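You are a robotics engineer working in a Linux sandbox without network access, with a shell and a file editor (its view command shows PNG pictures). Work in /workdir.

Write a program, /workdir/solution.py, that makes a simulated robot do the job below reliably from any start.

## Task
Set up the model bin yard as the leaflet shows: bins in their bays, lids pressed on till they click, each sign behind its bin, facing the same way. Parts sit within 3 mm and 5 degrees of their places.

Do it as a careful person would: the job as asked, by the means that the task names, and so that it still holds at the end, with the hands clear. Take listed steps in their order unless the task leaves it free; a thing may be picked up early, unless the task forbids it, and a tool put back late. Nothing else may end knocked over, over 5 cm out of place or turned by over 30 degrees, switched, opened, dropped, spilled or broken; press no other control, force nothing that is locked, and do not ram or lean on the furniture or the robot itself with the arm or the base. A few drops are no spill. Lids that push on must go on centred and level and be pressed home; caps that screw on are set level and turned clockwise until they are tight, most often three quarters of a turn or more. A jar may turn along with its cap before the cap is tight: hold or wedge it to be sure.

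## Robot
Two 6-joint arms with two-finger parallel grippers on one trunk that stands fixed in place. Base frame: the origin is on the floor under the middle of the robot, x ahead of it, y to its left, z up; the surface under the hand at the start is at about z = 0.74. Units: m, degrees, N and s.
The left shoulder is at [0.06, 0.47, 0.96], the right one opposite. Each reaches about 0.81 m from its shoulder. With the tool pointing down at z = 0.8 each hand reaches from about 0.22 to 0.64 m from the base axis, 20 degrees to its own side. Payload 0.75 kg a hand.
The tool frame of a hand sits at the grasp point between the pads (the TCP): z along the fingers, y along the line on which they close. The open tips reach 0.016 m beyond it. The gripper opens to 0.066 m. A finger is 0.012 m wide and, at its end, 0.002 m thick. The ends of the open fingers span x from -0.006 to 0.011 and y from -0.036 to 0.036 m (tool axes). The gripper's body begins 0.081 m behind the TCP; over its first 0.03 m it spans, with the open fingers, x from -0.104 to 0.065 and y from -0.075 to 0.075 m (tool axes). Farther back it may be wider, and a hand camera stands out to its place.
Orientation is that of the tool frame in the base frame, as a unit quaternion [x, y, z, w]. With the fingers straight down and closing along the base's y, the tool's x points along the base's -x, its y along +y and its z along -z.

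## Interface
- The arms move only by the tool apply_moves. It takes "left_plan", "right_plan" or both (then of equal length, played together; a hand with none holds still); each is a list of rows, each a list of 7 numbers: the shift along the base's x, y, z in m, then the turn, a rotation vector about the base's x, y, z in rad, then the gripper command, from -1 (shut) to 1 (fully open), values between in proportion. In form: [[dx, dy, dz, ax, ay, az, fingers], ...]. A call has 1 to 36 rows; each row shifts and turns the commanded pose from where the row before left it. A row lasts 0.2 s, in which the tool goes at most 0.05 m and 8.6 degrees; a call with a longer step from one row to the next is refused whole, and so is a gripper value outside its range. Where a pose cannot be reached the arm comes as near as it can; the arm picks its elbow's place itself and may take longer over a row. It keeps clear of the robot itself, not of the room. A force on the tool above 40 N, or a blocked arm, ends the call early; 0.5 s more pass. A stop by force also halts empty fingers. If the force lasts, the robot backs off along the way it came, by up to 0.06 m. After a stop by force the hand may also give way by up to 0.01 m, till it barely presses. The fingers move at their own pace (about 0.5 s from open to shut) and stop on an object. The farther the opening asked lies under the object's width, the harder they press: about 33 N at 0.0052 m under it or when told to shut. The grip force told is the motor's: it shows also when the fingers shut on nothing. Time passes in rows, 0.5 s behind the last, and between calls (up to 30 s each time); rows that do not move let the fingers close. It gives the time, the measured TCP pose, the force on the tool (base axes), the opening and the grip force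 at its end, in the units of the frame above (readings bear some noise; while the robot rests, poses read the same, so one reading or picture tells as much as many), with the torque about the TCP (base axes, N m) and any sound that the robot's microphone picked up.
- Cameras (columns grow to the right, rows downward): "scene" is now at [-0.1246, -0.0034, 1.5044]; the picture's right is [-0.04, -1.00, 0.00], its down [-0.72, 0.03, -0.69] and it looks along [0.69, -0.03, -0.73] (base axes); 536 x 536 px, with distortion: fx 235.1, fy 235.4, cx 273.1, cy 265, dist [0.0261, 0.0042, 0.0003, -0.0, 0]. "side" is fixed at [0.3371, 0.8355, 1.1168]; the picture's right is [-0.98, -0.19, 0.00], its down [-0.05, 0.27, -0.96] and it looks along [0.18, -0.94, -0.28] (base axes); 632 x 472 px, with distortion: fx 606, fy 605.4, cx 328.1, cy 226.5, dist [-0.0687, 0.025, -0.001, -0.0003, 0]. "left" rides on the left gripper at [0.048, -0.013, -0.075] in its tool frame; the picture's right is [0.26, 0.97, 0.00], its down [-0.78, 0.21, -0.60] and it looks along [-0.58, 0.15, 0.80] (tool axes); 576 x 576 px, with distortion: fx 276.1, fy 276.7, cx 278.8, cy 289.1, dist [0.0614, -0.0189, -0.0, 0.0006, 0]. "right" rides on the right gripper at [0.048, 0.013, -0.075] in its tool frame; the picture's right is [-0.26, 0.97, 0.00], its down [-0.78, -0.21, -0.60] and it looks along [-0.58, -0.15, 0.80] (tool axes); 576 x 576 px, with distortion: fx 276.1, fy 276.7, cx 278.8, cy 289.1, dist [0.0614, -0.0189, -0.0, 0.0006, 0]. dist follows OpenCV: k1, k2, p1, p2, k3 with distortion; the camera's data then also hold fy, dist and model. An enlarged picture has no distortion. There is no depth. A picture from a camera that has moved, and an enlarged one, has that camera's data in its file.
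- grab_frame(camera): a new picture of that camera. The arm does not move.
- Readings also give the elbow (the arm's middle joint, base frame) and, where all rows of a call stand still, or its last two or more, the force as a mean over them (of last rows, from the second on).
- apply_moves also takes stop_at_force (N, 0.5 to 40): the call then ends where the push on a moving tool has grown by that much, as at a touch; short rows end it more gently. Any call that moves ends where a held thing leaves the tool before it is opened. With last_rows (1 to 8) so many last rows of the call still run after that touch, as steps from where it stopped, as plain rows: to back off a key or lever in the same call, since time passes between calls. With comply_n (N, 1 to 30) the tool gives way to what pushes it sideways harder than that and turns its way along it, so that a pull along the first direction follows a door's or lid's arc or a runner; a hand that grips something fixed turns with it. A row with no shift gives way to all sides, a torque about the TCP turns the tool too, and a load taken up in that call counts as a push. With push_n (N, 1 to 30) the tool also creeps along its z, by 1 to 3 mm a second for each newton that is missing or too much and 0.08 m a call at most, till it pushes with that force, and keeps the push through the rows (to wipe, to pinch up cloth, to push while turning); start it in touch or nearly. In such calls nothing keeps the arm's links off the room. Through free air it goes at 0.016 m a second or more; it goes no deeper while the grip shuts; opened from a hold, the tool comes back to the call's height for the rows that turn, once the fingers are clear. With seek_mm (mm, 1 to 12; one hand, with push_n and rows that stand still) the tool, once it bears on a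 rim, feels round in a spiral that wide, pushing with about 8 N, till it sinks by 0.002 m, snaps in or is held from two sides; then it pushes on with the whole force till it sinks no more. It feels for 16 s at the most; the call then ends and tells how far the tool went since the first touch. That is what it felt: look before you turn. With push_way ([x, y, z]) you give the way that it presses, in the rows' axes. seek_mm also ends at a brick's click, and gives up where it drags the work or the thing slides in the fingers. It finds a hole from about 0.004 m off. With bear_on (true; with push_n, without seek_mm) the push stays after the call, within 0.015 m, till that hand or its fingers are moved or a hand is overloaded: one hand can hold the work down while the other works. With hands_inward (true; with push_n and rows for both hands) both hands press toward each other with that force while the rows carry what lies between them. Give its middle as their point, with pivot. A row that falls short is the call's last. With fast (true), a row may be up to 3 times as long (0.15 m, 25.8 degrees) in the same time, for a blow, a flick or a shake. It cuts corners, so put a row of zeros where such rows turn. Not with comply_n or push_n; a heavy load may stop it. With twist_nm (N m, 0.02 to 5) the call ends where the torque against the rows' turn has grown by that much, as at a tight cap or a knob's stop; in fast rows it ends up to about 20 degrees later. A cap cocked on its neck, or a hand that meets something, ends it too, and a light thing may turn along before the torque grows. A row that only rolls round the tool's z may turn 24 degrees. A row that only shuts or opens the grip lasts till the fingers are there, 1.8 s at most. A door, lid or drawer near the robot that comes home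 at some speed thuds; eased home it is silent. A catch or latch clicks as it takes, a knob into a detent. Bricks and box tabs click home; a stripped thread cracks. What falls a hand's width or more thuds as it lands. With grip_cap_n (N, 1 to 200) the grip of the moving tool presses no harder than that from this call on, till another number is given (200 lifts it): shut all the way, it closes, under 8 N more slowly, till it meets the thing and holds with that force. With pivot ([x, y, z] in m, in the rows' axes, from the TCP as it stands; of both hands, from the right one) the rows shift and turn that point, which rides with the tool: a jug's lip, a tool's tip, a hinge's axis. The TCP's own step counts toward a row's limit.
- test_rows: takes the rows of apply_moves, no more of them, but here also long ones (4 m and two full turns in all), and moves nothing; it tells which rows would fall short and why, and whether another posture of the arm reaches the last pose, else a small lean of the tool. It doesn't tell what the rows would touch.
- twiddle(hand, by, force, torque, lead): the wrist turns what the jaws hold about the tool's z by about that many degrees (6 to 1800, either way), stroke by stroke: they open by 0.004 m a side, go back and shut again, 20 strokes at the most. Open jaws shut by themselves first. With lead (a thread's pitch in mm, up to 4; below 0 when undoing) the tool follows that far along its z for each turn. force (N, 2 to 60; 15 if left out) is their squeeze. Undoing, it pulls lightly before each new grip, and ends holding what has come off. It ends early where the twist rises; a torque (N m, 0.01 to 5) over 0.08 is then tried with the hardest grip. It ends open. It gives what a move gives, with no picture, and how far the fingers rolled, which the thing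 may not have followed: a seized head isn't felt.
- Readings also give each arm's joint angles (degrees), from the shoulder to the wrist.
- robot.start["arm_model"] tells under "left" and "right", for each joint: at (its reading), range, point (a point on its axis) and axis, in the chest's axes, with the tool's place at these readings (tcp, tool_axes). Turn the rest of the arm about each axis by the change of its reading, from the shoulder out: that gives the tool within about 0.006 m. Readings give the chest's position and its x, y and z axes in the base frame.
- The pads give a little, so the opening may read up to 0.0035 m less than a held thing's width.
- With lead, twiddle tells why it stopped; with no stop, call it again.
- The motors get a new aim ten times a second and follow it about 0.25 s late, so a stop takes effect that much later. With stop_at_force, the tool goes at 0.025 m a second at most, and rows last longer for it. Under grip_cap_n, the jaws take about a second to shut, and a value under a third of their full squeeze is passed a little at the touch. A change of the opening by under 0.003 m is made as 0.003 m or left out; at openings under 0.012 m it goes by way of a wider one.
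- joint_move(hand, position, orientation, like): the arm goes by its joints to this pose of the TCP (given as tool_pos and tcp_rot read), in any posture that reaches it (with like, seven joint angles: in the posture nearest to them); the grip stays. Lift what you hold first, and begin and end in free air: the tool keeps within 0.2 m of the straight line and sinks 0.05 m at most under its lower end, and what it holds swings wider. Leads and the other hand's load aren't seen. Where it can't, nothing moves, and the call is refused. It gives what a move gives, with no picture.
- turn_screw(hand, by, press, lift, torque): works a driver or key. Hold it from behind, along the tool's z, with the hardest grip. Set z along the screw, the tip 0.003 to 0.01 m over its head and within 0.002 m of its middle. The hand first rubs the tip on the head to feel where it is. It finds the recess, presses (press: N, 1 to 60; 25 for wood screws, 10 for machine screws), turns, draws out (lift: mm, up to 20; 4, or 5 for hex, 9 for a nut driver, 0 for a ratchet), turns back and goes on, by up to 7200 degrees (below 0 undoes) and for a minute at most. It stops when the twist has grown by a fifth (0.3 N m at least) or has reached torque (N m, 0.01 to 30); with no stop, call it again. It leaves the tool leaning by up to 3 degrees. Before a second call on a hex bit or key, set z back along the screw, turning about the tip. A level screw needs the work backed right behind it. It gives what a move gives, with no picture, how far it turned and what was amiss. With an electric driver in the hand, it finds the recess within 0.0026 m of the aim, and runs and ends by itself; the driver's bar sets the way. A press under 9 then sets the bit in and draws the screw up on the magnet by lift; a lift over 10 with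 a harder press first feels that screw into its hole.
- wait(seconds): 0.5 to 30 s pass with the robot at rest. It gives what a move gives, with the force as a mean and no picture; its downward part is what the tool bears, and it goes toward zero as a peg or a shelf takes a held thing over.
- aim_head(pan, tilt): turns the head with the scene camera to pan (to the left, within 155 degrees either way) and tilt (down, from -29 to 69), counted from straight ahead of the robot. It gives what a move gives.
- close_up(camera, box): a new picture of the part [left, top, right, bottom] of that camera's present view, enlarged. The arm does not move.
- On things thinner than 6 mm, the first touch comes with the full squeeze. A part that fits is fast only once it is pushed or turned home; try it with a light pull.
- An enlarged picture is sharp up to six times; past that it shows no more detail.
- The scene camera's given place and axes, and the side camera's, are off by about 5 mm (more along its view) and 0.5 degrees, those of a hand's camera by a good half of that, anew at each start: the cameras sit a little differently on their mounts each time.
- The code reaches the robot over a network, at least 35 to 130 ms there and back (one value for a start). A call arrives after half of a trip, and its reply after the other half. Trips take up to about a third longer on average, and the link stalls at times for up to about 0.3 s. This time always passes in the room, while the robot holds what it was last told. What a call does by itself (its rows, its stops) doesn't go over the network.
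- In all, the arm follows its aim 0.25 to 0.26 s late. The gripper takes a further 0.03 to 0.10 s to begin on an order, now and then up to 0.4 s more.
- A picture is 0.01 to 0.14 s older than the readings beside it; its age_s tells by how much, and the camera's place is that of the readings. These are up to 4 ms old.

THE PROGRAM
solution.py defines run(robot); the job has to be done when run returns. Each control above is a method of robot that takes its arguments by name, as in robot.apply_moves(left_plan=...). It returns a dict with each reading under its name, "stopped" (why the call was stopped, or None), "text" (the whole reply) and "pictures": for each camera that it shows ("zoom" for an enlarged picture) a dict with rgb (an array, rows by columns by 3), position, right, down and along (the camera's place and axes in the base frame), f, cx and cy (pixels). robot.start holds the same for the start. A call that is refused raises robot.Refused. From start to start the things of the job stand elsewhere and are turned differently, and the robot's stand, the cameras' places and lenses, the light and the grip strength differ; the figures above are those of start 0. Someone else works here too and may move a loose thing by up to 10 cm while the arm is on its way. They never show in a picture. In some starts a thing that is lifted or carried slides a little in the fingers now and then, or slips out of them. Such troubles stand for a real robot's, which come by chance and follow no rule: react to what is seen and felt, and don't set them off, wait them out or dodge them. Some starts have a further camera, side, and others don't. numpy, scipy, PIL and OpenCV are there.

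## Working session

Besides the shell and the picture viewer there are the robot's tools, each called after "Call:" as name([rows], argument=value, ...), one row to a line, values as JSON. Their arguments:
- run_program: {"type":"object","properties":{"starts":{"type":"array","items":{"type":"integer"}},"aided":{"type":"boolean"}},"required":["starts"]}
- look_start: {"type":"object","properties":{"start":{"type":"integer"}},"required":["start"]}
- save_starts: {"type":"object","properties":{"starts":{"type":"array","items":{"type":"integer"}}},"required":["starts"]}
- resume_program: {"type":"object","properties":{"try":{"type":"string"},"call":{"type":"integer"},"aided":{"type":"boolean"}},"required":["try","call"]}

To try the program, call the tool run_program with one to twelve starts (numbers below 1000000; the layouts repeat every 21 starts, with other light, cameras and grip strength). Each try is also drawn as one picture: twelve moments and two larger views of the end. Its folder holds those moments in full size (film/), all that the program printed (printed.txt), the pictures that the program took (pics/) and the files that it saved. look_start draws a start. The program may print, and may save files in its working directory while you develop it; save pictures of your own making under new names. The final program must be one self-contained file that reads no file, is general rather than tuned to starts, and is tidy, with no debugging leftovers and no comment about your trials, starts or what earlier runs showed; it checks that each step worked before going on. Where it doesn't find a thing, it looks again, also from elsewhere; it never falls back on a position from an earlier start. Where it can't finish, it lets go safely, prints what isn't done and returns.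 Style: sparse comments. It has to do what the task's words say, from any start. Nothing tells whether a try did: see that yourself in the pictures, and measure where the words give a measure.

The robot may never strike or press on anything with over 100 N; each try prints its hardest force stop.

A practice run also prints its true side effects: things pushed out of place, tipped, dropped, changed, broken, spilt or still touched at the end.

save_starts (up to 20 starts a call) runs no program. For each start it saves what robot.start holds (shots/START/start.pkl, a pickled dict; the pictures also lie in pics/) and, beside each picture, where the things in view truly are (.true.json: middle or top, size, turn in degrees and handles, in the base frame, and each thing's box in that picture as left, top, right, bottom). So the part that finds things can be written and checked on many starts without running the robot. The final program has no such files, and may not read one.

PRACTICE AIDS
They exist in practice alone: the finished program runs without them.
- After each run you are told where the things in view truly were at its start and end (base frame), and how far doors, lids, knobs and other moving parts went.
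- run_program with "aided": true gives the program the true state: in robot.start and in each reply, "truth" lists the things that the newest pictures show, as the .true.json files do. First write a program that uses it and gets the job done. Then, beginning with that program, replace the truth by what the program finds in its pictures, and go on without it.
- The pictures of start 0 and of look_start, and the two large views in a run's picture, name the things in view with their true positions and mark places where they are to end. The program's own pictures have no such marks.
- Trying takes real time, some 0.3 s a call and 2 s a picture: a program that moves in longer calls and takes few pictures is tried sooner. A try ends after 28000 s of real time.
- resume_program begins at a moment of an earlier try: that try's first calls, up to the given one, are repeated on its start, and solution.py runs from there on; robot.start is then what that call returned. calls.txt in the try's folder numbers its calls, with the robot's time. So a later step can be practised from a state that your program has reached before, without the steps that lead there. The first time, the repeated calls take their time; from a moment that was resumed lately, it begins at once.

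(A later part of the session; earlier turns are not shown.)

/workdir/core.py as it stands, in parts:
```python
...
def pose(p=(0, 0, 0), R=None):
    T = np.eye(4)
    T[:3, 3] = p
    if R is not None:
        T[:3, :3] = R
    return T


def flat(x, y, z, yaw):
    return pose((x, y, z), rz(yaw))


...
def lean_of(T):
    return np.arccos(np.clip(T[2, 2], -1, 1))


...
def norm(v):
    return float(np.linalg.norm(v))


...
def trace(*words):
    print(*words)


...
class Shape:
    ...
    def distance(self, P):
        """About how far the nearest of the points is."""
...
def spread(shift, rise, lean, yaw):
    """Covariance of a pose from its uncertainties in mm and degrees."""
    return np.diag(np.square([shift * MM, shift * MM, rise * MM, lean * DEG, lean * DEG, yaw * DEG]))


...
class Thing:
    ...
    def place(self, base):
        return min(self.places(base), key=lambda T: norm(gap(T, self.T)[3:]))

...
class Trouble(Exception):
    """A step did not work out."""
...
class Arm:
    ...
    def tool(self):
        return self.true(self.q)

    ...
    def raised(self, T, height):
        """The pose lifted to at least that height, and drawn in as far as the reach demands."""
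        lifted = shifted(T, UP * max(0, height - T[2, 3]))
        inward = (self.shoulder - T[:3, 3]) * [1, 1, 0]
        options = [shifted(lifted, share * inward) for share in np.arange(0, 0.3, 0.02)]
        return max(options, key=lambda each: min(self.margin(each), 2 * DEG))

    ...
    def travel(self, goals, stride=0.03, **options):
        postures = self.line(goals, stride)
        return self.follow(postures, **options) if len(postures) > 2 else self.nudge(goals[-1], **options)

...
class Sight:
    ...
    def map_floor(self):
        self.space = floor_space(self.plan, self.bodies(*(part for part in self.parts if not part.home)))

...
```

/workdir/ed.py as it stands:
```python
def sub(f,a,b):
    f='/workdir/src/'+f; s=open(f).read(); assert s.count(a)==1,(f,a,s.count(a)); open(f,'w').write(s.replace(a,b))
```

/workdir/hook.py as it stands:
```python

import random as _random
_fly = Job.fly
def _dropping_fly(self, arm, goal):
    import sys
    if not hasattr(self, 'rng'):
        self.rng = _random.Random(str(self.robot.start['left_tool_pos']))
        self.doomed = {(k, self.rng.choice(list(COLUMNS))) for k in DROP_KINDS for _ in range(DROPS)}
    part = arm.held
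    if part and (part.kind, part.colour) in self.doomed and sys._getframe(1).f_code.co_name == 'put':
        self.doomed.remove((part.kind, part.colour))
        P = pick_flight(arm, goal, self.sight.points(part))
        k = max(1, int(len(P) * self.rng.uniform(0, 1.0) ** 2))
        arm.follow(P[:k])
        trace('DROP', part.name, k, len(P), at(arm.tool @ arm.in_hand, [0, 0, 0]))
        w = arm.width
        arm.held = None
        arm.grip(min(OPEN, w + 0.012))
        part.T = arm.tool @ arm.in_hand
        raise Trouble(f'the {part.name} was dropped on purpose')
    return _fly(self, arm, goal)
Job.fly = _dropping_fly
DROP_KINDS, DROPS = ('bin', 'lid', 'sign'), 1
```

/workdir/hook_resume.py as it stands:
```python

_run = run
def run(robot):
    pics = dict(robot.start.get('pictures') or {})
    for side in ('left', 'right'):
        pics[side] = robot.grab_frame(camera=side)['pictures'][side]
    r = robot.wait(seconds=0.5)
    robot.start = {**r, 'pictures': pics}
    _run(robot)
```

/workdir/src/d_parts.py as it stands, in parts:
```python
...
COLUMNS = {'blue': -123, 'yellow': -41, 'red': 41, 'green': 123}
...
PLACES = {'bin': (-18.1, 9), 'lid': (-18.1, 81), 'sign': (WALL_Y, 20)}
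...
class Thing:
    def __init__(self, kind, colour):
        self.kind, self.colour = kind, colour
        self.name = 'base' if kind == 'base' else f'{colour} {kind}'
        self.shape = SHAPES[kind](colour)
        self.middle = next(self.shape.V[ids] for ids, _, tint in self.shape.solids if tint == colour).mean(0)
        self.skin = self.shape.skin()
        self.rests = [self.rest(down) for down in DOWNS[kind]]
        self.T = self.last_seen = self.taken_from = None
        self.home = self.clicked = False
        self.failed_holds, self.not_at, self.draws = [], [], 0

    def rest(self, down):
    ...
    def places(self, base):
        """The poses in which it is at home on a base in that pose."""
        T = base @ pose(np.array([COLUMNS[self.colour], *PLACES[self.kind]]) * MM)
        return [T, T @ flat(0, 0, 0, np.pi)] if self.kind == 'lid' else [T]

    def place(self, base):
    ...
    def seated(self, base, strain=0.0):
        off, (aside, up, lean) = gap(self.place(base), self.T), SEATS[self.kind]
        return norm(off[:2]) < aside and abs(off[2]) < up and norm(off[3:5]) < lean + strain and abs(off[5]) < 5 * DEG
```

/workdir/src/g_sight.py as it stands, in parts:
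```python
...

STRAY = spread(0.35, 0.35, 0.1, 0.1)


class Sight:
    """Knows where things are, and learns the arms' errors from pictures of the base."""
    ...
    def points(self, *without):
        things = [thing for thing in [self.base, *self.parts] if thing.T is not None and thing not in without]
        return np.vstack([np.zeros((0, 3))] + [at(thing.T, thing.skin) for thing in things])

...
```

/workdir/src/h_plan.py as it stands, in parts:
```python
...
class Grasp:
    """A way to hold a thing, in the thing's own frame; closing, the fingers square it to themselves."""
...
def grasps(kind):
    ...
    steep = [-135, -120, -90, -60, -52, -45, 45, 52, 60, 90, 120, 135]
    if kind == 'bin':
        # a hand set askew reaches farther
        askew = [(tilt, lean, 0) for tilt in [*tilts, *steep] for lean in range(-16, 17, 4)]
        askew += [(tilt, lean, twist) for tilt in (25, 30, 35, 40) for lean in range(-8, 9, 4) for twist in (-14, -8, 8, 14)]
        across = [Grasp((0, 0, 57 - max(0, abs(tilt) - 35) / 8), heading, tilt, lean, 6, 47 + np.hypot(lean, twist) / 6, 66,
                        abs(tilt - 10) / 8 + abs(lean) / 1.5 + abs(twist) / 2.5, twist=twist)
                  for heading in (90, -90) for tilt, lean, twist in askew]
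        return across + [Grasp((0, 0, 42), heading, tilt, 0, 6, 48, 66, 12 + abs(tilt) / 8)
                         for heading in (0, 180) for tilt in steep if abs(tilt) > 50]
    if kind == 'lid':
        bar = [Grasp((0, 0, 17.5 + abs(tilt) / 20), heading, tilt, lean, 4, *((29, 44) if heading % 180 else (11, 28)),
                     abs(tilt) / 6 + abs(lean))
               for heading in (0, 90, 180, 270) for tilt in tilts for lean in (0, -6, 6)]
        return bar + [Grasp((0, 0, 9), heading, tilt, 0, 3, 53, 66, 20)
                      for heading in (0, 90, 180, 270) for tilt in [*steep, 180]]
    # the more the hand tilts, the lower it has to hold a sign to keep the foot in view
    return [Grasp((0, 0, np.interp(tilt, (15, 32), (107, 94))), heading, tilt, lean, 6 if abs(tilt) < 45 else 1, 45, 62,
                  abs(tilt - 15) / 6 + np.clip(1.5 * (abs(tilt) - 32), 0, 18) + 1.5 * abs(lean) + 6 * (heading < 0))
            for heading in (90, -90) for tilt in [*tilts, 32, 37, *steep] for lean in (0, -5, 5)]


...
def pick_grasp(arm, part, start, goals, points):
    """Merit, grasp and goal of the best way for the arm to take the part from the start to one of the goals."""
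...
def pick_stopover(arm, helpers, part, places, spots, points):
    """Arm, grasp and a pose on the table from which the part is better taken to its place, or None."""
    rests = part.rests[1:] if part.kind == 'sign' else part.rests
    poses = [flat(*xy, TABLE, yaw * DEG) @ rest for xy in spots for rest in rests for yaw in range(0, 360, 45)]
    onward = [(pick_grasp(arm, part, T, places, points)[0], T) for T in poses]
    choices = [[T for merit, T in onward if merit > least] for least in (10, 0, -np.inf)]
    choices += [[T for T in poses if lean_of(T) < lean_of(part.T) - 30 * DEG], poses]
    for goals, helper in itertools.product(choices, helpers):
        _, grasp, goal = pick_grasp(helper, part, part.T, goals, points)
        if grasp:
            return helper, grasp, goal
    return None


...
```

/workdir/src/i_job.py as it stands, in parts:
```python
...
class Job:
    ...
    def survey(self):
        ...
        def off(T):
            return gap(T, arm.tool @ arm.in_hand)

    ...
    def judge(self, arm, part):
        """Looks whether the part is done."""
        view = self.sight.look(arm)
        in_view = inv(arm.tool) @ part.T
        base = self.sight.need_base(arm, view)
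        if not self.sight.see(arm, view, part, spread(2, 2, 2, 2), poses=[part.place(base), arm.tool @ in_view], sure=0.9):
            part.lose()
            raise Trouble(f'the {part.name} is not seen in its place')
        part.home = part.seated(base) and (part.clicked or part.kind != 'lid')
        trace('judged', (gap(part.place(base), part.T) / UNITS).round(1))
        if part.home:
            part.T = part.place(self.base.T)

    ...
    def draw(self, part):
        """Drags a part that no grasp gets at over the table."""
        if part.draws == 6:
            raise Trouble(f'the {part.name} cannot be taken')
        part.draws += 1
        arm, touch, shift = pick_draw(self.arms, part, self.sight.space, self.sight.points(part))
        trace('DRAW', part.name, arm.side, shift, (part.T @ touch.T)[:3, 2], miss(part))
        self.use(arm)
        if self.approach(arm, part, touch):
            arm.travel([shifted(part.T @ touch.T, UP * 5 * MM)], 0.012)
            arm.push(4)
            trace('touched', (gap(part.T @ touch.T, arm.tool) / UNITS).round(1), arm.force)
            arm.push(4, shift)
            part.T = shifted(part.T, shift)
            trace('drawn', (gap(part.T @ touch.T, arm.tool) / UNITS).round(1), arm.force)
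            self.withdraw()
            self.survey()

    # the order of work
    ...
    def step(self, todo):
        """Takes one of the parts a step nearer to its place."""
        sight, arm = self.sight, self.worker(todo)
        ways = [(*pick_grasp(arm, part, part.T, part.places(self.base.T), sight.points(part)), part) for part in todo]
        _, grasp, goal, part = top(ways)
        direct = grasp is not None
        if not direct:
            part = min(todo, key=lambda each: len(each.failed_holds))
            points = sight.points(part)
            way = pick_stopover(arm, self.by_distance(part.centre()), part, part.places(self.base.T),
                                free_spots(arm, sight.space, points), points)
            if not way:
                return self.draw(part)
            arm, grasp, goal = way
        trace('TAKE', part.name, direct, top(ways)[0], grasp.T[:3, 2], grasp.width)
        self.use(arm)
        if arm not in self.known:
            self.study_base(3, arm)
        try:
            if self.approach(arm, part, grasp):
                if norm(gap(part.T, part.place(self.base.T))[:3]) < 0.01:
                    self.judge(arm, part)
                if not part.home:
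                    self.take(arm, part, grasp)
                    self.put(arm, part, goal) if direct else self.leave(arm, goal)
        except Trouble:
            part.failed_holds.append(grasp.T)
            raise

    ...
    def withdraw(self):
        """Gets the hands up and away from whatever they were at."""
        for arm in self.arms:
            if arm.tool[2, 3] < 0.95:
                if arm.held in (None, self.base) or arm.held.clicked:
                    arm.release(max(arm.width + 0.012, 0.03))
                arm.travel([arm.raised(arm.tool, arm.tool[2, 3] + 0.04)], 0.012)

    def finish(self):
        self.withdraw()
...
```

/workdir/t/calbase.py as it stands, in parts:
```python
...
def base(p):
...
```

View /tmp/m.png

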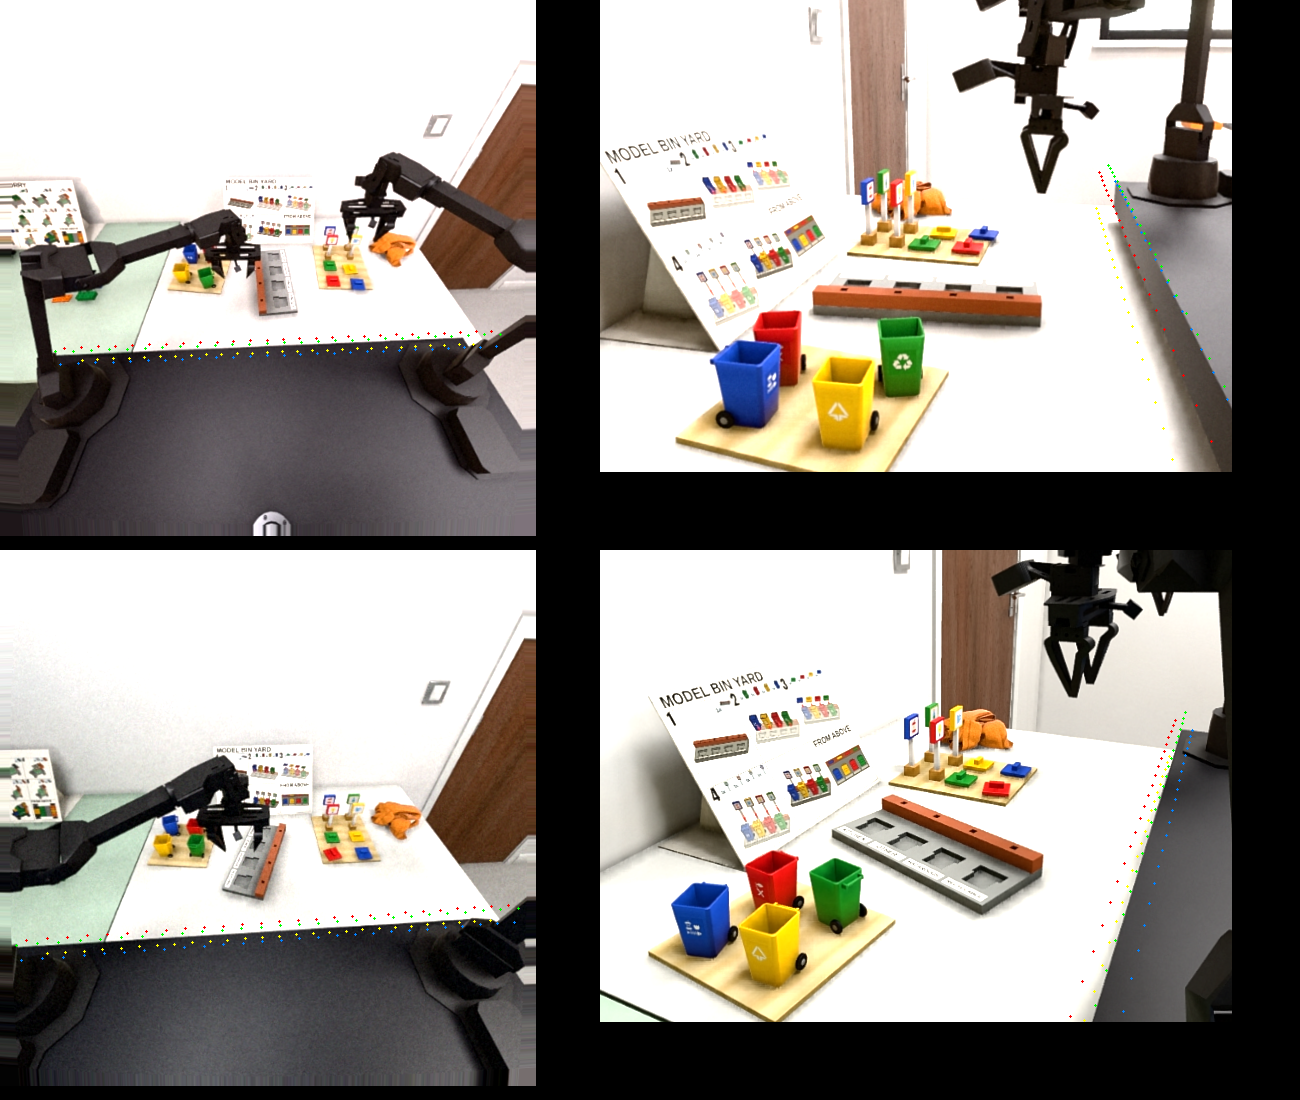

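```bash
cd /workdir && ./py - <<'EOF'
from ed import sub
sub('g_sight.py','''STRAY = spread(0.35, 0.35, 0.1, 0.1)
''','''STRAY = spread(0.35, 0.35, 0.1, 0.1)
# points on the top of the robot's own stand
STAND = np.array(list(itertools.product(np.arange(0.175, 0.03, -0.02), np.arange(-0.6, 0.61, 0.02), [0.828])))
''')
sub('g_sight.py',"return np.vstack([np.zeros((0, 3))] + [at(","return np.vstack([STAND] + [at(")
sub('h_plan.py','''    return [Grasp((0, 0, np.interp(tilt, (15, 32), (107, 94))), heading, tilt, lean, 6 if abs(tilt) < 45 else 1, 45, 62,
                  abs(tilt - 15) / 6 + np.clip(1.5 * (abs(tilt) - 32), 0, 18) + 1.5 * abs(lean) + 6 * (heading < 0))
            for heading in (90, -90) for tilt in [*tilts, 32, 37, *steep] for lean in (0, -5, 5)]
''','''    panel = [Grasp((0, 0, np.interp(tilt, (15, 32), (107, 94))), heading, tilt, lean, 6 if abs(tilt) < 45 else 1, 45, 62,
                   abs(tilt - 15) / 6 + np.clip(1.5 * (abs(tilt) - 32), 0, 18) + 1.5 * abs(lean) + 6 * (heading < 0))
             for heading in (90, -90) for tilt in [*tilts, 32, 37, *steep] for lean in (0, -5, 5)]
    return panel + [Grasp((0, 0, z), heading, tilt, 0, 1, 10, 30, 50 - z / 10, twist=twist) for z in (10, 35, 60)
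                    for heading in (90, -90) for tilt in (-128, -120, -105, -90, 90, 105, 120, 128) for twist in (0, -15, 15)]
''')
sub('d_parts.py','''        self.home = self.clicked = False
        self.failed_holds, self.not_at, self.draws = [], [], 0
''','''        self.home = self.clicked = self.back_to_front = False
        self.failed_holds, self.not_at, self.detours = [], [], 0
''')
sub('d_parts.py','''        """The poses in which it is at home on a base in that pose."""
        T = base @ pose(np.array([COLUMNS[self.colour], *PLACES[self.kind]]) * MM)
        return [T, T @ flat(0, 0, 0, np.pi)] if self.kind == 'lid' else [T]
''','''        """The poses in which it is to go onto a base in that pose."""
        T = base @ pose(np.array([COLUMNS[self.colour], *PLACES[self.kind]]) * MM)
        turned = T @ flat(0, 0, 0, np.pi)
        return [T, turned] if self.kind == 'lid' else [turned] if self.back_to_front else [T]
''')
sub('i_job.py',"part.home = part.seated(base) and (part.clicked or part.kind != 'lid')","part.home = part.seated(base) and (part.clicked or part.kind != 'lid') and not part.back_to_front")
sub('i_job.py','''        if part.draws == 6:
            raise Trouble(f'the {part.name} cannot be taken')
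        part.draws += 1
''','''        if part.kind != 'lid' and lean_of(part.T) < 30 * DEG:
            raise Trouble(f'the {part.name} cannot be taken')
''')
sub('i_job.py','''            self.withdraw()
            self.survey()
''','''            arm.travel([arm.raised(arm.tool, arm.tool[2, 3] + 0.04)], 0.012)
            self.survey()
''')
sub('i_job.py','''        ways = [(*pick_grasp''','''        for part in todo:
            # a sign that lies on its face is first stood back to front, and turned after that
            part.back_to_front = part.kind == 'sign' and part.T[2, 1] > 0.7
        ways = [(*pick_grasp''')
sub('i_job.py','''            part = min(todo, key=lambda each: len(each.failed_holds))
''','''            part = min(todo, key=lambda each: each.detours)
            part.detours += 1
            if part.detours > 12:
                raise Trouble(f'the {part.name} cannot be brought to its place')
''')
sub('h_plan.py','''    rests = part.rests[1:] if part.kind == 'sign' else part.rests
''','''    rests = [part.rests[1 + part.back_to_front * 1]] if False else part.rests[1:] if part.kind == 'sign' else part.rests
''')
sub('h_plan.py',"[part.rests[1 + part.back_to_front * 1]] if False else ","")
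EOF
./py - <<'EOF'
from t.lying import *
import time
part=parts[10]
points=np.vstack([STAND,pts(part,12)])
for flag in (False,True):
    part.back_to_front=flag
    for k,rest in enumerate(part.rests[1:]):
        T0=flat(0.4,-0.5,TABLE,0)@rest
        print(flag,k,T0[2,:3].round(1),[round(pick_grasp(arm,part,flat(0.45,-0.45,TABLE,y*DEG)@rest,part.places(base.T),points)[0],1) for y in range(0,360,45)])
# standing reversed in the hole
for part in parts[8:]:
    points=np.vstack([STAND,pts(part,12)])
    part.back_to_front=True; T=part.places(base.T)[0]; part.back_to_front=False
    m,g,_=pick_grasp(arm,part,T,part.places(base.T),points); print(part.name,round(m,1),g and g.T[:3,2].round(2))
EOF
```

```text
False 0 [ 0. -1.  0.] [np.float64(-18.2), np.float64(-18.7), -inf, np.float64(-18.7), np.float64(-18.2), np.float64(-17.8), np.float64(-17.7), np.float64(-17.8)]
False 1 [0. 1. 0.] [-inf, -inf, -inf, -inf, -inf, -inf, -inf, -inf]
False 2 [-1.  0.  0.] [-inf, -inf, -inf, -inf, -inf, -inf, -inf, -inf]
False 3 [1. 0. 0.] [-inf, -inf, -inf, -inf, -inf, -inf, -inf, -inf]
True 0 [ 0. -1.  0.] [-inf, -inf, -inf, -inf, -inf, -inf, -inf, -inf]
True 1 [0. 1. 0.] [np.float64(-23.3), np.float64(-22.9), np.float64(-22.9), np.float64(-22.9), np.float64(-23.3), np.float64(-23.8), -inf, np.float64(-23.8)]
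True 2 [-1.  0.  0.] [-inf, -inf, -inf, -inf, -inf, -inf, -inf, -inf]
True 3 [1. 0. 0.] [-inf, -inf, -inf, -inf, -inf, -inf, -inf, -inf]
blue sign 19.2 [ 0.    0.09 -1.  ]
yellow sign 20.9 [ 0.    0.26 -0.97]
red sign 20.9 [ 0.    0.26 -0.97]
green sign 20.9 [ 0.    0.26 -0.97]
```

```bash
cd /workdir && cat >> hook_resume.py <<'EOF'

_survey = Job.survey
def _first_survey(self):
    _survey(self)
    Job.survey = _survey
    for part in self.parts:
        if part.T is not None and norm(gap(part.T, part.place(self.base.T))[:3]) < 0.01 and lean_of(part.T) < 0.1:
            part.home = part.clicked = True
            part.T = part.place(self.base.T)
    self.sight.map_floor()
    trace('HOME', [p.name for p in self.parts if p.home])
Job.survey = _first_survey
EOF
cp hook_resume.py hook.py; grep -n "DROP\|cannot be got" runs/032_start16/trace.txt | cut -c1-100 | head -5; grep -n "PLACED" runs/032_start16/trace.txt | tail -2 | cut -c1-80;  sed -n 480,485p runs/032_start5/calls.txt
```

```text
171:[132 207s] DROP yellow bin 1 28 [0.545 0.444 0.801]
374:[275 440s] DROP red lid 1 11 [ 0.481 -0.194  0.803]
679:[467 687s] DROP blue sign 1 16 [ 0.693 -0.21   0.796]
700:[477 697s] TROUBLE the blue sign cannot be got at 
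720:[486 716s] TROUBLE the blue sign cannot be got at 
621:[431 642s] PLACED red sign True [0. 0. 0. 0. 0. 0.]
668:[456 673s] PLACED green sign True [0. 0. 0. 0. 0. 0.]
480 717.6 s apply_moves
481 717.7 s grab_frame
482 721.0 s apply_moves
483 721.1 s grab_frame
484 729.8 s apply_moves
485 731.6 s apply_moves
```

Call:
resume_program(try="032_start18", call=157, aided=true)

```text
start 18: the program ran to its end; ended at 819 s after 191 calls; force stops 0; side effects: none; picture: runs/033_start18/film.png
truly, at the start (base frame, m): bin yard base middle [0.559, 0.053, 0.76], turned -81.0 degrees; blue model bin middle [0.624, 0.449, 0.786], turned -71.0 degrees; apple core sign middle [0.69, -0.202, 0.815], turned -90.0 degrees; yellow model bin middle [0.529, 0.425, 0.786], turned 40.0 degrees; cracked cup sign middle [0.63, -0.302, 0.815], turned -90.0 degrees; red model bin middle [0.627, 0.349, 0.786], turned -160.0 degrees; light bulb sign middle [0.63, -0.202, 0.815], turned -90.0 degrees; green model bin middle [0.538, 0.318, 0.786], turned -89.0 degrees; bottle sign middle [0.69, -0.302, 0.815], turned -90.0 degrees; blue bin lid middle [0.486, -0.302, 0.76], turned -90.0 degrees; yellow bin lid middle [0.573, -0.302, 0.76], turned -90.0 degrees; red bin lid middle [0.49, -0.219, 0.76], turned 171.0 degrees; green bin lid middle [0.573, -0.202, 0.76], turned -90.0 degrees; model bin board middle [0.577, 0.383, 0.744], turned -79.0 degrees
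truly, at the end (base frame, m): bin yard base middle [0.324, 0.158, 0.76], turned -89.0 degrees; blue model bin middle [0.308, 0.281, 0.787], turned -89.0 degrees; apple core sign middle [0.69, -0.202, 0.815], turned -90.0 degrees; yellow model bin middle [0.254, 0.164, 0.785], turned -61.0 degrees; cracked cup sign middle [0.63, -0.302, 0.815], turned -90.0 degrees; red model bin middle [0.312, 0.116, 0.787], turned -89.0 degrees; light bulb sign middle [0.63, -0.202, 0.815], turned -90.0 degrees; green model bin middle [0.313, 0.034, 0.787], turned -88.0 degrees; bottle sign middle [0.69, -0.302, 0.815], turned -90.0 degrees; blue bin lid middle [0.486, -0.302, 0.76], turned -90.0 degrees; yellow bin lid middle [0.573, -0.302, 0.76], turned -90.0 degrees; red bin lid middle [0.49, -0.219, 0.76], turned 171.0 degrees; green bin lid middle [0.573, -0.202, 0.76], turned -90.0 degrees; model bin board middle [0.577, 0.383, 0.744], turned -79.0 degrees; green two-by-four brick middle [0.451, 0.8, 0.752], turned 91.0 degrees
the yellow bin is not where it was
the yellow bin cannot be brought to its place
the yellow bin cannot be brought to its place
the yellow bin cannot be brought to its place
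the yellow bin cannot be brought to its place
the yellow bin cannot be brought to its place
the yellow bin cannot be brought to its place
the yellow bin cannot be brought to its place
the yellow bin cannot be brought to its place
the yellow bin cannot be brought to its place
the yellow bin cannot be brought to its place
the yellow bin cannot be brought to its place
the yellow bin cannot be brought to its place
the yellow bin cannot be brought to its place
Not done: yellow bin, blue lid, yellow lid, red lid, green lid, blue sign, yellow sign, red sign, green sign
```

Call:
resume_program(try="032_start5", call=482, aided=true)

```text
start 5: the program ran to its end; ended at 826 s after 67 calls; force stops 1, the hardest at 42 N; side effects: none; picture: runs/034_start5/film.png
truly, at the start (base frame, m): bin yard base middle [0.499, -0.047, 0.76], turned -49.0 degrees; blue model bin middle [0.642, 0.351, 0.786], turned -123.0 degrees; apple core sign middle [0.69, -0.302, 0.815], turned -90.0 degrees; yellow model bin middle [0.556, 0.325, 0.786], turned 173.0 degrees; cracked cup sign middle [0.63, -0.402, 0.815], turned -90.0 degrees; red model bin middle [0.636, 0.234, 0.786], turned 6.0 degrees; light bulb sign middle [0.63, -0.302, 0.815], turned -90.0 degrees; green model bin middle [0.532, 0.209, 0.786], turned 157.0 degrees; bottle sign middle [0.69, -0.402, 0.815], turned -90.0 degrees; blue bin lid middle [0.487, -0.402, 0.76], turned -90.0 degrees; yellow bin lid middle [0.582, -0.387, 0.76], turned -7.0 degrees; red bin lid middle [0.487, -0.302, 0.76], turned -90.0 degrees; green bin lid middle [0.574, -0.302, 0.76], turned -90.0 degrees; model bin board middle [0.581, 0.284, 0.744], turned -89.0 degrees; lid and sign board middle [0.585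, -0.352, 0.755], turned -90.0 degrees
truly, at the end (base frame, m): bin yard base middle [0.332, -0.141, 0.76], turned -91.0 degrees; blue model bin middle [0.319, -0.017, 0.787], turned -91.0 degrees; apple core sign middle [0.392, -0.019, 0.825], turned -91.0 degrees; yellow model bin middle [0.318, -0.099, 0.787], turned -91.0 degrees; cracked cup sign middle [0.391, -0.101, 0.825], turned -91.0 degrees; red model bin middle [0.317, -0.181, 0.787], turned -91.0 degrees; light bulb sign middle [0.39, -0.182, 0.825], turned 90.0 degrees; green model bin middle [0.316, -0.263, 0.787], turned -91.0 degrees; bottle sign middle [0.389, -0.264, 0.825], turned -91.0 degrees; blue bin lid middle [0.315, -0.017, 0.833], turned -91.0 degrees; yellow bin lid middle [0.314, -0.099, 0.833], turned -91.0 degrees; red bin lid middle [0.313, -0.181, 0.833], turned -90.0 degrees; green bin lid middle [0.312, -0.263, 0.833], turned -90.0 degrees; green two-by-four brick middle [0.451, 0.7, 0.752], turned 91.0 degrees; blue two-by-two brick middle [0.511, 0.683, 0.752], turned -92.0 degrees; lid and sign board middle [0.584, -0.352, 0.755], turned -90.0 degrees
The bin yard is set up.
```

```bash
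cd /workdir; grep "HOME\|TAKE\|grip\|TROUBLE\|PLACED\|LEFT\|DRAW\|survey red sign" runs/034_start5/trace.txt | cut -c1-170; tail -22 runs/034_start5/trace.txt | cut -c1-150; echo; grep "HOME\|TAKE\|grip\|TROUBLE\|PLACED\|LEFT\|DRAW\|drawn\|survey yellow bin" runs/033_start18/trace.txt | cut -c1-170 | head -40
```

```text
[20 749s] survey red sign 0.51 err[-127.8   41.7   45.1] yaw -179.6 tilt 0.2/102
[20 749s] survey red sign 0.66 err[ 11.5  -4.9 -13.8] yaw -4.2 tilt 90.0/102
[20 749s] HOME ['blue bin', 'yellow bin', 'red bin', 'green bin', 'blue lid', 'yellow lid', 'red lid', 'green lid', 'blue sign', 'yellow sign', 'green sign']
[20 749s] TAKE red sign True -23.692127351230933 [-0.    -0.866 -0.5  ] 0.045
[28 767s] grip red sign 0.045 [-0.7 -0.   0.7  0.1  0.1  0.2]
[48 796s] PLACED red sign False [-0.1  0.5  0.2 -0.1  0.3  0.1]
[48 796s] TAKE red sign True 20.860752077750043 [ 0.     0.259 -0.966] 0.045
[54 805s]   base right 0.77 386 [-1.3  0.5  0.7  0.3 -0.2  0. ] 
[54 805s]     -> err[1.2 0.7 0. ] yaw 0.3 tilt 0.0/0 [-0.1 -0.5  0.7  0.1 -1.4  2.6]
[54 805s]    red sign 1.0 72 0.51 [ 0.5  0.6  0.8 -0.2  0.   0.5]
[54 805s]     -> err[1.1 0.5 0.9] yaw 179.8 tilt 0.2/0
[54 805s] judged [ 0.4  0.2  0.8 -0.2  0.   0.5]
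[62 816s] find base 0.91
[64 820s]   base right 0.93 512 [-0.   0.1  0.4 -0.   0.1 -0.1] 
[64 820s]     -> err[2.3 1.1 0. ] yaw 0.3 tilt 0.0/0 [-0.1 -0.5  0.7  0.1 -1.4  2.6]
[64 820s] mend 0.9557661927330173 605 [-0.527 -0.623 -0.162 -0.019 -0.01   0.099]
[64 820s] check blue bin 0.78
[64 820s] check yellow bin 0.78
[64 820s] check red bin 0.81
[64 820s] check green bin 0.79
[64 820s] check blue lid 0.96
[64 820s] check yellow lid 0.97
[64 820s] check red lid 0.98
[64 820s] check green lid 0.94
[64 820s] check blue sign 0.74
[64 820s] check yellow sign 0.64
[64 820s] check red sign 0.49
[64 820s] check green sign 0.77
[67 826s] cpu 14 MB 270

[17 260s] survey yellow bin 0.61 err[-5.5 -5.   1. ] yaw 3.0 tilt 0.1/86
[17 260s] survey yellow bin 0.61 err[-5.5 -5.   1. ] yaw 3.0 tilt 0.1/86
[17 260s] HOME ['blue bin', 'red bin', 'green bin']
[17 260s] TAKE yellow bin True 20.608519930862435 [ 0.    -0.087 -0.996] 0.047
[19 270s] DRAW yellow bin left [-0.04  -0.069  0.   ] [ 0. -0. -1.] err[-0.5 -9.1 -5.3] yaw -91.1 tilt 40.2/86
[22 305s] DRAW yellow bin left [-0.057 -0.057  0.   ] [ 0. -0. -1.] err[ 4.1 -7.3 -9.1] yaw -89.6 tilt 75.0/86
[24 336s] DRAW yellow bin left [-0.057 -0.057  0.   ] [ 0. -0. -1.] err[ 3.7 -1.8 -4.9] yaw 0.3 tilt 75.2/86
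[31 378s] drawn [-1.2  4.9 -9.4  0.8  0.  -0.5] [-3.4  5.9  1.9]
[39 386s] survey yellow bin 0.59 err[-10.3  -4.    1.2] yaw 1.9 tilt 0.2/86
[39 386s] survey yellow bin 0.6 err[-10.4  -4.    1.3] yaw 1.6 tilt 0.5/86
[39 386s] TAKE yellow bin True 23.237066919112323 [ 0.     0.174 -0.985] 0.047
[42 394s] TROUBLE the yellow bin is not where it was 
[51 405s] survey yellow bin 0.11 
[51 405s] survey yellow bin 0.7 err[ 4.1 -0.1 -9.4] yaw -1.0 tilt 85.8/86
[51 405s] DRAW yellow bin left [-0.021 -0.077  0.   ] [ 0. -0. -1.] err[ 4.1 -0.1 -9.4] yaw -1.0 tilt 85.8/86
[56 440s] DRAW yellow bin left [-0.04  -0.069  0.   ] [ 0. -0. -1.] err[  3.8 -11.7  -4.9] yaw -91.3 tilt 86.0/86
[58 467s] DRAW yellow bin left [-0.04  -0.069  0.   ] [ 0. -0. -1.] err[-0.5 -2.4 -1.7] yaw -1.2 tilt 85.9/86
[62 501s] DRAW yellow bin left [-0.04  -0.069  0.   ] [ 0. -0. -1.] err[  4.  -12.1  -4.6] yaw -91.0 tilt 86.7/86
[64 528s] DRAW yellow bin left [-0.04  -0.069  0.   ] [ 0. -0. -1.] err[-0.6 -2.6 -1. ] yaw -1.0 tilt 86.4/86
[68 561s] DRAW yellow bin left [-0.04  -0.069  0.   ] [ 0. -0. -1.] err[  4.  -11.9  -4.8] yaw -91.2 tilt 86.7/86
[70 590s] DRAW yellow bin left [-0.04  -0.069  0.   ] [ 0. -0. -1.] err[-0.6 -2.3 -1.3] yaw -1.1 tilt 86.4/86
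[74 623s] DRAW yellow bin left [-0.04  -0.069  0.   ] [ 0. -0. -1.] err[  4.  -11.6  -4.7] yaw -91.6 tilt 87.1/86
[76 650s] DRAW yellow bin left [-0.04  -0.069  0.   ] [ 0. -0. -1.] err[-0.7 -2.4 -1. ] yaw -1.2 tilt 86.5/86
[80 684s] TROUBLE the yellow bin cannot be brought to its place 
[89 695s] TROUBLE the yellow bin cannot be brought to its place 
[98 705s] TROUBLE the yellow bin cannot be brought to its place 
[107 716s] TROUBLE the yellow bin cannot be brought to its place 
[116 727s] TROUBLE the yellow bin cannot be brought to its place 
[125 737s] TROUBLE the yellow bin cannot be brought to its place 
[134 748s] TROUBLE the yellow bin cannot be brought to its place 
[143 759s] TROUBLE the yellow bin cannot be brought to its place 
[152 770s] TROUBLE the yellow bin cannot be brought to its place 
[161 780s] TROUBLE the yellow bin cannot be brought to its place 
[170 791s] TROUBLE the yellow bin cannot be brought to its place 
[179 802s] TROUBLE the yellow bin cannot be brought to its place 
[188 812s] TROUBLE the yellow bin cannot be brought to its place 
```

```bash
cd /workdir && ./py - <<'EOF'
from ed import sub
sub('i_job.py','''            part = min(todo, key=lambda each: each.detours)
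            part.detours += 1
            if part.detours > 12:
                raise Trouble(f'the {part.name} cannot be brought to its place')
''','''            part = min(todo, key=lambda each: each.tries)
        part.tries += 1
        if part.tries > 24:
            raise Trouble(f'the {part.name} cannot be brought to its place')
        if not direct:
''')
sub('d_parts.py',"self.failed_holds, self.not_at, self.detours = [], [], 0","self.failed_holds, self.not_at, self.tries = [], [], 0")
sub('i_job.py','''                if norm(gap(part.T, part.place(self.base.T))[:3]) < 0.01:
''','''                off = gap(part.T, part.place(self.base.T))
                if norm(off[:3]) < 0.01 and norm(off[3:]) < 20 * DEG:
''')
sub('h_plan.py','''        return across + [Grasp((0, 0, 42), heading, tilt, 0, 6, 48, 66, 12 + abs(tilt) / 8)
                         for heading in (0, 180) for tilt in steep if abs(tilt) > 50]
''','''        shallow = [Grasp((0, 0, 50), heading, tilt, 0, -7, 47, 60, 16 + abs(tilt) / 8)
                   for heading in (90, -90) for tilt in (-105, -90, -75, -60, 60, 75, 90, 105)]
        return across + shallow + [Grasp((0, 0, 42), heading, tilt, 0, 6, 48, 66, 12 + abs(tilt) / 8)
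                                   for heading in (0, 180) for tilt in steep if abs(tilt) > 50]
''')
EOF
./py - <<'EOF'
from t.lying import *
import time
arm=arms['left']; base.T=flat(0.324,0.158,TABLE,-89*DEG)
for p in parts: p.T=p.places(base.T)[0]
part=parts[1]; points=np.vstack([STAND,pts(part,4)])
for k,rest in enumerate(part.rests[1:5]):
  for yaw in (-90,-76,0,90):
    T=flat(0.304,0.2,TABLE+0.018,yaw*DEG)@rest
    if part.shape.distance(at(inv(T),pts(part,4)[pts(part,4)[:,2]>0.762]))<-0.001: continue
    part.T=T; t=time.time()
    m=pick_grasp(arm,part,T,part.places(base.T),points)
    w=None if m[1] else pick_stopover(arm,[arm],part,part.places(base.T),[np.array([0.5,0.4]),np.array([0.45,0.55])],points)
    print(k,T[2,:3].round(1),yaw,'axis',T[:3,2].round(1),round(m[0],1),w and (w[1].T[:3,2].round(2),w[1].opening,round(lean_of(w[2])/DEG)),round(time.time()-t,1))
EOF
```

```text
0 [-1.  0. -0.] -90 axis [ 0. -1. -0.] -inf (array([1., 0., 0.]), 0.066, 91) 12.8
0 [-1.  0. -0.] -76 axis [ 0.2 -1.  -0. ] -inf (array([1., 0., 0.]), 0.066, 91) 12.3
0 [-1.  0. -0.] 0 axis [ 1.  0. -0.] -inf None 12.1
0 [-1.  0. -0.] 90 axis [ 0.  1. -0.] -inf (array([1., 0., 0.]), 0.066, 91) 12.4
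1 [ 1.  0. -0.] -90 axis [-0.  1. -0.] -inf (array([-1.,  0., -0.]), 0.066, 91) 12.5
1 [ 1.  0. -0.] -76 axis [-0.2  1.  -0. ] -inf (array([-1.,  0., -0.]), 0.066, 91) 12.5
1 [ 1.  0. -0.] 0 axis [-1.  0. -0.] -inf None 12.4
1 [ 1.  0. -0.] 90 axis [-0. -1. -0.] -inf (array([-1.,  0., -0.]), 0.066, 91) 12.0
2 [ 0.  -1.   0.1] -90 axis [1.  0.  0.1] -16.7 None 1.1
2 [ 0.  -1.   0.1] -76 axis [1.  0.2 0.1] -16.7 None 1.2
2 [ 0.  -1.   0.1] 0 axis [0.  1.  0.1] 8.9 None 0.8
2 [ 0.  -1.   0.1] 90 axis [-1.   0.   0.1] -18.3 None 1.0
3 [0.  1.  0.1] -90 axis [-1.  -0.   0.1] -inf (array([-0., -1., -0.]), 0.06, 86) 14.9
3 [0.  1.  0.1] -76 axis [-1.  -0.2  0.1] -inf (array([-0., -1., -0.]), 0.06, 86) 15.0
3 [0.  1.  0.1] 0 axis [ 0.  -1.   0.1] -13.3 None 1.0
3 [0.  1.  0.1] 90 axis [ 1.  -0.   0.1] -inf (array([-0., -1., -0.]), 0.06, 86) 15.1
```

```bash
cd /workdir && ./py - <<'EOF'
from ed import sub
sub('h_plan.py','''        shallow = [Grasp((0, 0, 50), heading, tilt, 0, -7, 47, 60, 16 + abs(tilt) / 8)
                   for heading in (90, -90) for tilt in (-105, -90, -75, -60, 60, 75, 90, 105)]
        return across + shallow + [Grasp((0, 0, 42), heading, tilt, 0, 6, 48, 66, 12 + abs(tilt) / 8)
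                                   for heading in (0, 180) for tilt in steep if abs(tilt) > 50]
''','''        lying = [Grasp((0, 0, 42), heading, tilt, 0, 6, 48, 66, 12 + abs(tilt) / 8)
                 for heading in (0, 180) for tilt in steep if abs(tilt) > 50]
        hemmed_in = [Grasp((0, 0, 46), heading, tilt, 0, -7, 47, 62, 18 + abs(tilt) / 8)
                     for heading in (0, 90, 180, 270) for tilt in (-90, -70, 70, 90)]
        return across + lying + hemmed_in
''')
EOF
cp hook_resume.py hook.py
```

```text
(no output)
```

Call:
resume_program(try="032_start18", call=157, aided=true)

```text
start 18: the program ran to its end; ended at 1456 s after 380 calls; force stops 0; side effects: none; picture: runs/035_start18/film.png
truly, at the start (base frame, m): bin yard base middle [0.559, 0.053, 0.76], turned -81.0 degrees; blue model bin middle [0.624, 0.449, 0.786], turned -71.0 degrees; apple core sign middle [0.69, -0.202, 0.815], turned -90.0 degrees; yellow model bin middle [0.529, 0.425, 0.786], turned 40.0 degrees; cracked cup sign middle [0.63, -0.302, 0.815], turned -90.0 degrees; red model bin middle [0.627, 0.349, 0.786], turned -160.0 degrees; light bulb sign middle [0.63, -0.202, 0.815], turned -90.0 degrees; green model bin middle [0.538, 0.318, 0.786], turned -89.0 degrees; bottle sign middle [0.69, -0.302, 0.815], turned -90.0 degrees; blue bin lid middle [0.486, -0.302, 0.76], turned -90.0 degrees; yellow bin lid middle [0.573, -0.302, 0.76], turned -90.0 degrees; red bin lid middle [0.49, -0.219, 0.76], turned 171.0 degrees; green bin lid middle [0.573, -0.202, 0.76], turned -90.0 degrees; model bin board middle [0.577, 0.383, 0.744], turned -79.0 degrees
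truly, at the end (base frame, m): bin yard base middle [0.324, 0.158, 0.76], turned -89.0 degrees; blue model bin middle [0.308, 0.281, 0.787], turned -89.0 degrees; apple core sign middle [0.69, -0.202, 0.815], turned -90.0 degrees; yellow model bin middle [0.214, -0.001, 0.767], turned -30.0 degrees; cracked cup sign middle [0.63, -0.302, 0.815], turned -90.0 degrees; red model bin middle [0.311, 0.117, 0.787], turned -88.0 degrees; light bulb sign middle [0.63, -0.202, 0.815], turned -90.0 degrees; green model bin middle [0.313, 0.034, 0.787], turned -88.0 degrees; bottle sign middle [0.69, -0.302, 0.815], turned -90.0 degrees; blue bin lid middle [0.486, -0.302, 0.76], turned -90.0 degrees; yellow bin lid middle [0.573, -0.302, 0.76], turned -90.0 degrees; red bin lid middle [0.49, -0.219, 0.76], turned 171.0 degrees; green bin lid middle [0.573, -0.202, 0.76], turned -90.0 degrees; model bin board middle [0.577, 0.383, 0.744], turned -79.0 degrees; green two-by-four brick middle [0.451, 0.8, 0.752], turned 91.0 degrees
the yellow bin is not where it was
the yellow bin is not where it was
the yellow bin is not where it was
the yellow bin is not where it was
the yellow bin is not where it was
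the yellow bin is not where it was
the yellow bin is not to be seen
the yellow bin cannot be brought to its place
the yellow bin cannot be brought to its place
the yellow bin cannot be brought to its place
the yellow bin cannot be brought to its place
the yellow bin cannot be brought to its place
the yellow bin cannot be brought to its place
the yellow bin cannot be brought to its place
Not done: yellow bin, blue lid, yellow lid, red lid, green lid, blue sign, yellow sign, red sign, green sign
```

Call:
resume_program(try="032_start5", call=482, aided=true)

```text
start 5: the program ran to its end; ended at 842 s after 76 calls; force stops 0; side effects: none; picture: runs/036_start5/film.png
truly, at the start (base frame, m): bin yard base middle [0.499, -0.047, 0.76], turned -49.0 degrees; blue model bin middle [0.642, 0.351, 0.786], turned -123.0 degrees; apple core sign middle [0.69, -0.302, 0.815], turned -90.0 degrees; yellow model bin middle [0.556, 0.325, 0.786], turned 173.0 degrees; cracked cup sign middle [0.63, -0.402, 0.815], turned -90.0 degrees; red model bin middle [0.636, 0.234, 0.786], turned 6.0 degrees; light bulb sign middle [0.63, -0.302, 0.815], turned -90.0 degrees; green model bin middle [0.532, 0.209, 0.786], turned 157.0 degrees; bottle sign middle [0.69, -0.402, 0.815], turned -90.0 degrees; blue bin lid middle [0.487, -0.402, 0.76], turned -90.0 degrees; yellow bin lid middle [0.582, -0.387, 0.76], turned -7.0 degrees; red bin lid middle [0.487, -0.302, 0.76], turned -90.0 degrees; green bin lid middle [0.574, -0.302, 0.76], turned -90.0 degrees; model bin board middle [0.581, 0.284, 0.744], turned -89.0 degrees; lid and sign board middle [0.585, -0.352, 0.755], turned -90.0 degrees
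truly, at the end (base frame, m): bin yard base middle [0.332, -0.141, 0.76], turned -91.0 degrees; blue model bin middle [0.319, -0.017, 0.787], turned -91.0 degrees; apple core sign middle [0.392, -0.019, 0.825], turned -91.0 degrees; yellow model bin middle [0.318, -0.099, 0.787], turned -91.0 degrees; cracked cup sign middle [0.391, -0.101, 0.825], turned -91.0 degrees; red model bin middle [0.317, -0.181, 0.787], turned -91.0 degrees; light bulb sign middle [0.39, -0.182, 0.825], turned -91.0 degrees; green model bin middle [0.316, -0.263, 0.787], turned -91.0 degrees; bottle sign middle [0.389, -0.264, 0.825], turned -91.0 degrees; blue bin lid middle [0.315, -0.017, 0.833], turned -91.0 degrees; yellow bin lid middle [0.314, -0.099, 0.833], turned -91.0 degrees; red bin lid middle [0.313, -0.181, 0.833], turned -90.0 degrees; green bin lid middle [0.312, -0.263, 0.833], turned -90.0 degrees; green two-by-four brick middle [0.451, 0.7, 0.752], turned 91.0 degrees; blue two-by-two brick middle [0.511, 0.683, 0.752], turned -92.0 degrees; lid and sign board middle [0.584, -0.352, 0.755], turned -90.0 degrees
The bin yard is set up.
```

Call:
resume_program(try="032_start16", call=469, aided=true)

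```text
start 16: the program ran to its end; ended at 1518 s after 443 calls; force stops 0; side effects: none; picture: runs/037_start16/film.png
truly, at the start (base frame, m): bin yard base middle [0.528, 0.046, 0.76], turned -168.0 degrees; blue model bin middle [0.635, 0.415, 0.786], turned 111.0 degrees; apple core sign middle [0.69, -0.202, 0.815], turned -90.0 degrees; yellow model bin middle [0.534, 0.443, 0.786], turned 167.0 degrees; cracked cup sign middle [0.63, -0.302, 0.815], turned -90.0 degrees; red model bin middle [0.595, 0.307, 0.786], turned -18.0 degrees; light bulb sign middle [0.63, -0.202, 0.815], turned -90.0 degrees; green model bin middle [0.476, 0.34, 0.786], turned -67.0 degrees; bottle sign middle [0.69, -0.302, 0.815], turned -90.0 degrees; blue bin lid middle [0.486, -0.302, 0.76], turned -90.0 degrees; yellow bin lid middle [0.572, -0.321, 0.76], turned 68.0 degrees; red bin lid middle [0.472, -0.193, 0.76], turned 50.0 degrees; green bin lid middle [0.573, -0.202, 0.76], turned -90.0 degrees; lid and sign board middle [0.585, -0.252, 0.755], turned -90.0 degrees
truly, at the end (base frame, m): bin yard base middle [0.33, -0.138, 0.76], turned -91.0 degrees; blue model bin middle [0.318, -0.014, 0.787], turned -91.0 degrees; apple core sign middle [0.771, -0.202, 0.75], turned -90.0 degrees; yellow model bin middle [0.317, -0.097, 0.787], turned -91.0 degrees; cracked cup sign middle [0.389, -0.097, 0.825], turned -91.0 degrees; red model bin middle [0.316, -0.179, 0.787], turned -91.0 degrees; light bulb sign middle [0.388, -0.179, 0.825], turned -91.0 degrees; green model bin middle [0.314, -0.26, 0.787], turned -90.0 degrees; bottle sign middle [0.387, -0.262, 0.825], turned -91.0 degrees; blue bin lid middle [0.314, -0.014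, 0.833], turned -92.0 degrees; yellow bin lid middle [0.313, -0.096, 0.833], turned 88.0 degrees; red bin lid middle [0.312, -0.179, 0.833], turned 89.0 degrees; green bin lid middle [0.31, -0.26, 0.833], turned -90.0 degrees; model bin board middle [0.564, 0.375, 0.744], turned -113.0 degrees; green two-by-four brick middle [0.451, 0.8, 0.752], turned 91.0 degrees; orange t-shirt middle [0.675, -0.516, 0.768], its own corners (two of the hem, then the upper outer ends) [[0.738, -0.534, 0.742], [0.709, -0.447, 0.742], [0.679, -0.42, 0.741], [0.719, -0.598, 0.741]], the middle of its top edge [0.575, -0.495, 0.742], 20% lying open
the blue sign is not to be seen
the blue sign is not where it was
the blue sign is not to be seen
the blue sign is not to be seen
the blue sign is not to be seen
the blue sign is not to be seen
the blue sign is not to be seen
the blue sign is not to be seen
the blue sign cannot be got at
the blue sign cannot be got at
the blue sign cannot be got at
the blue sign cannot be got at
the blue sign cannot be got at
the blue sign cannot be got at
Not done: blue sign
```

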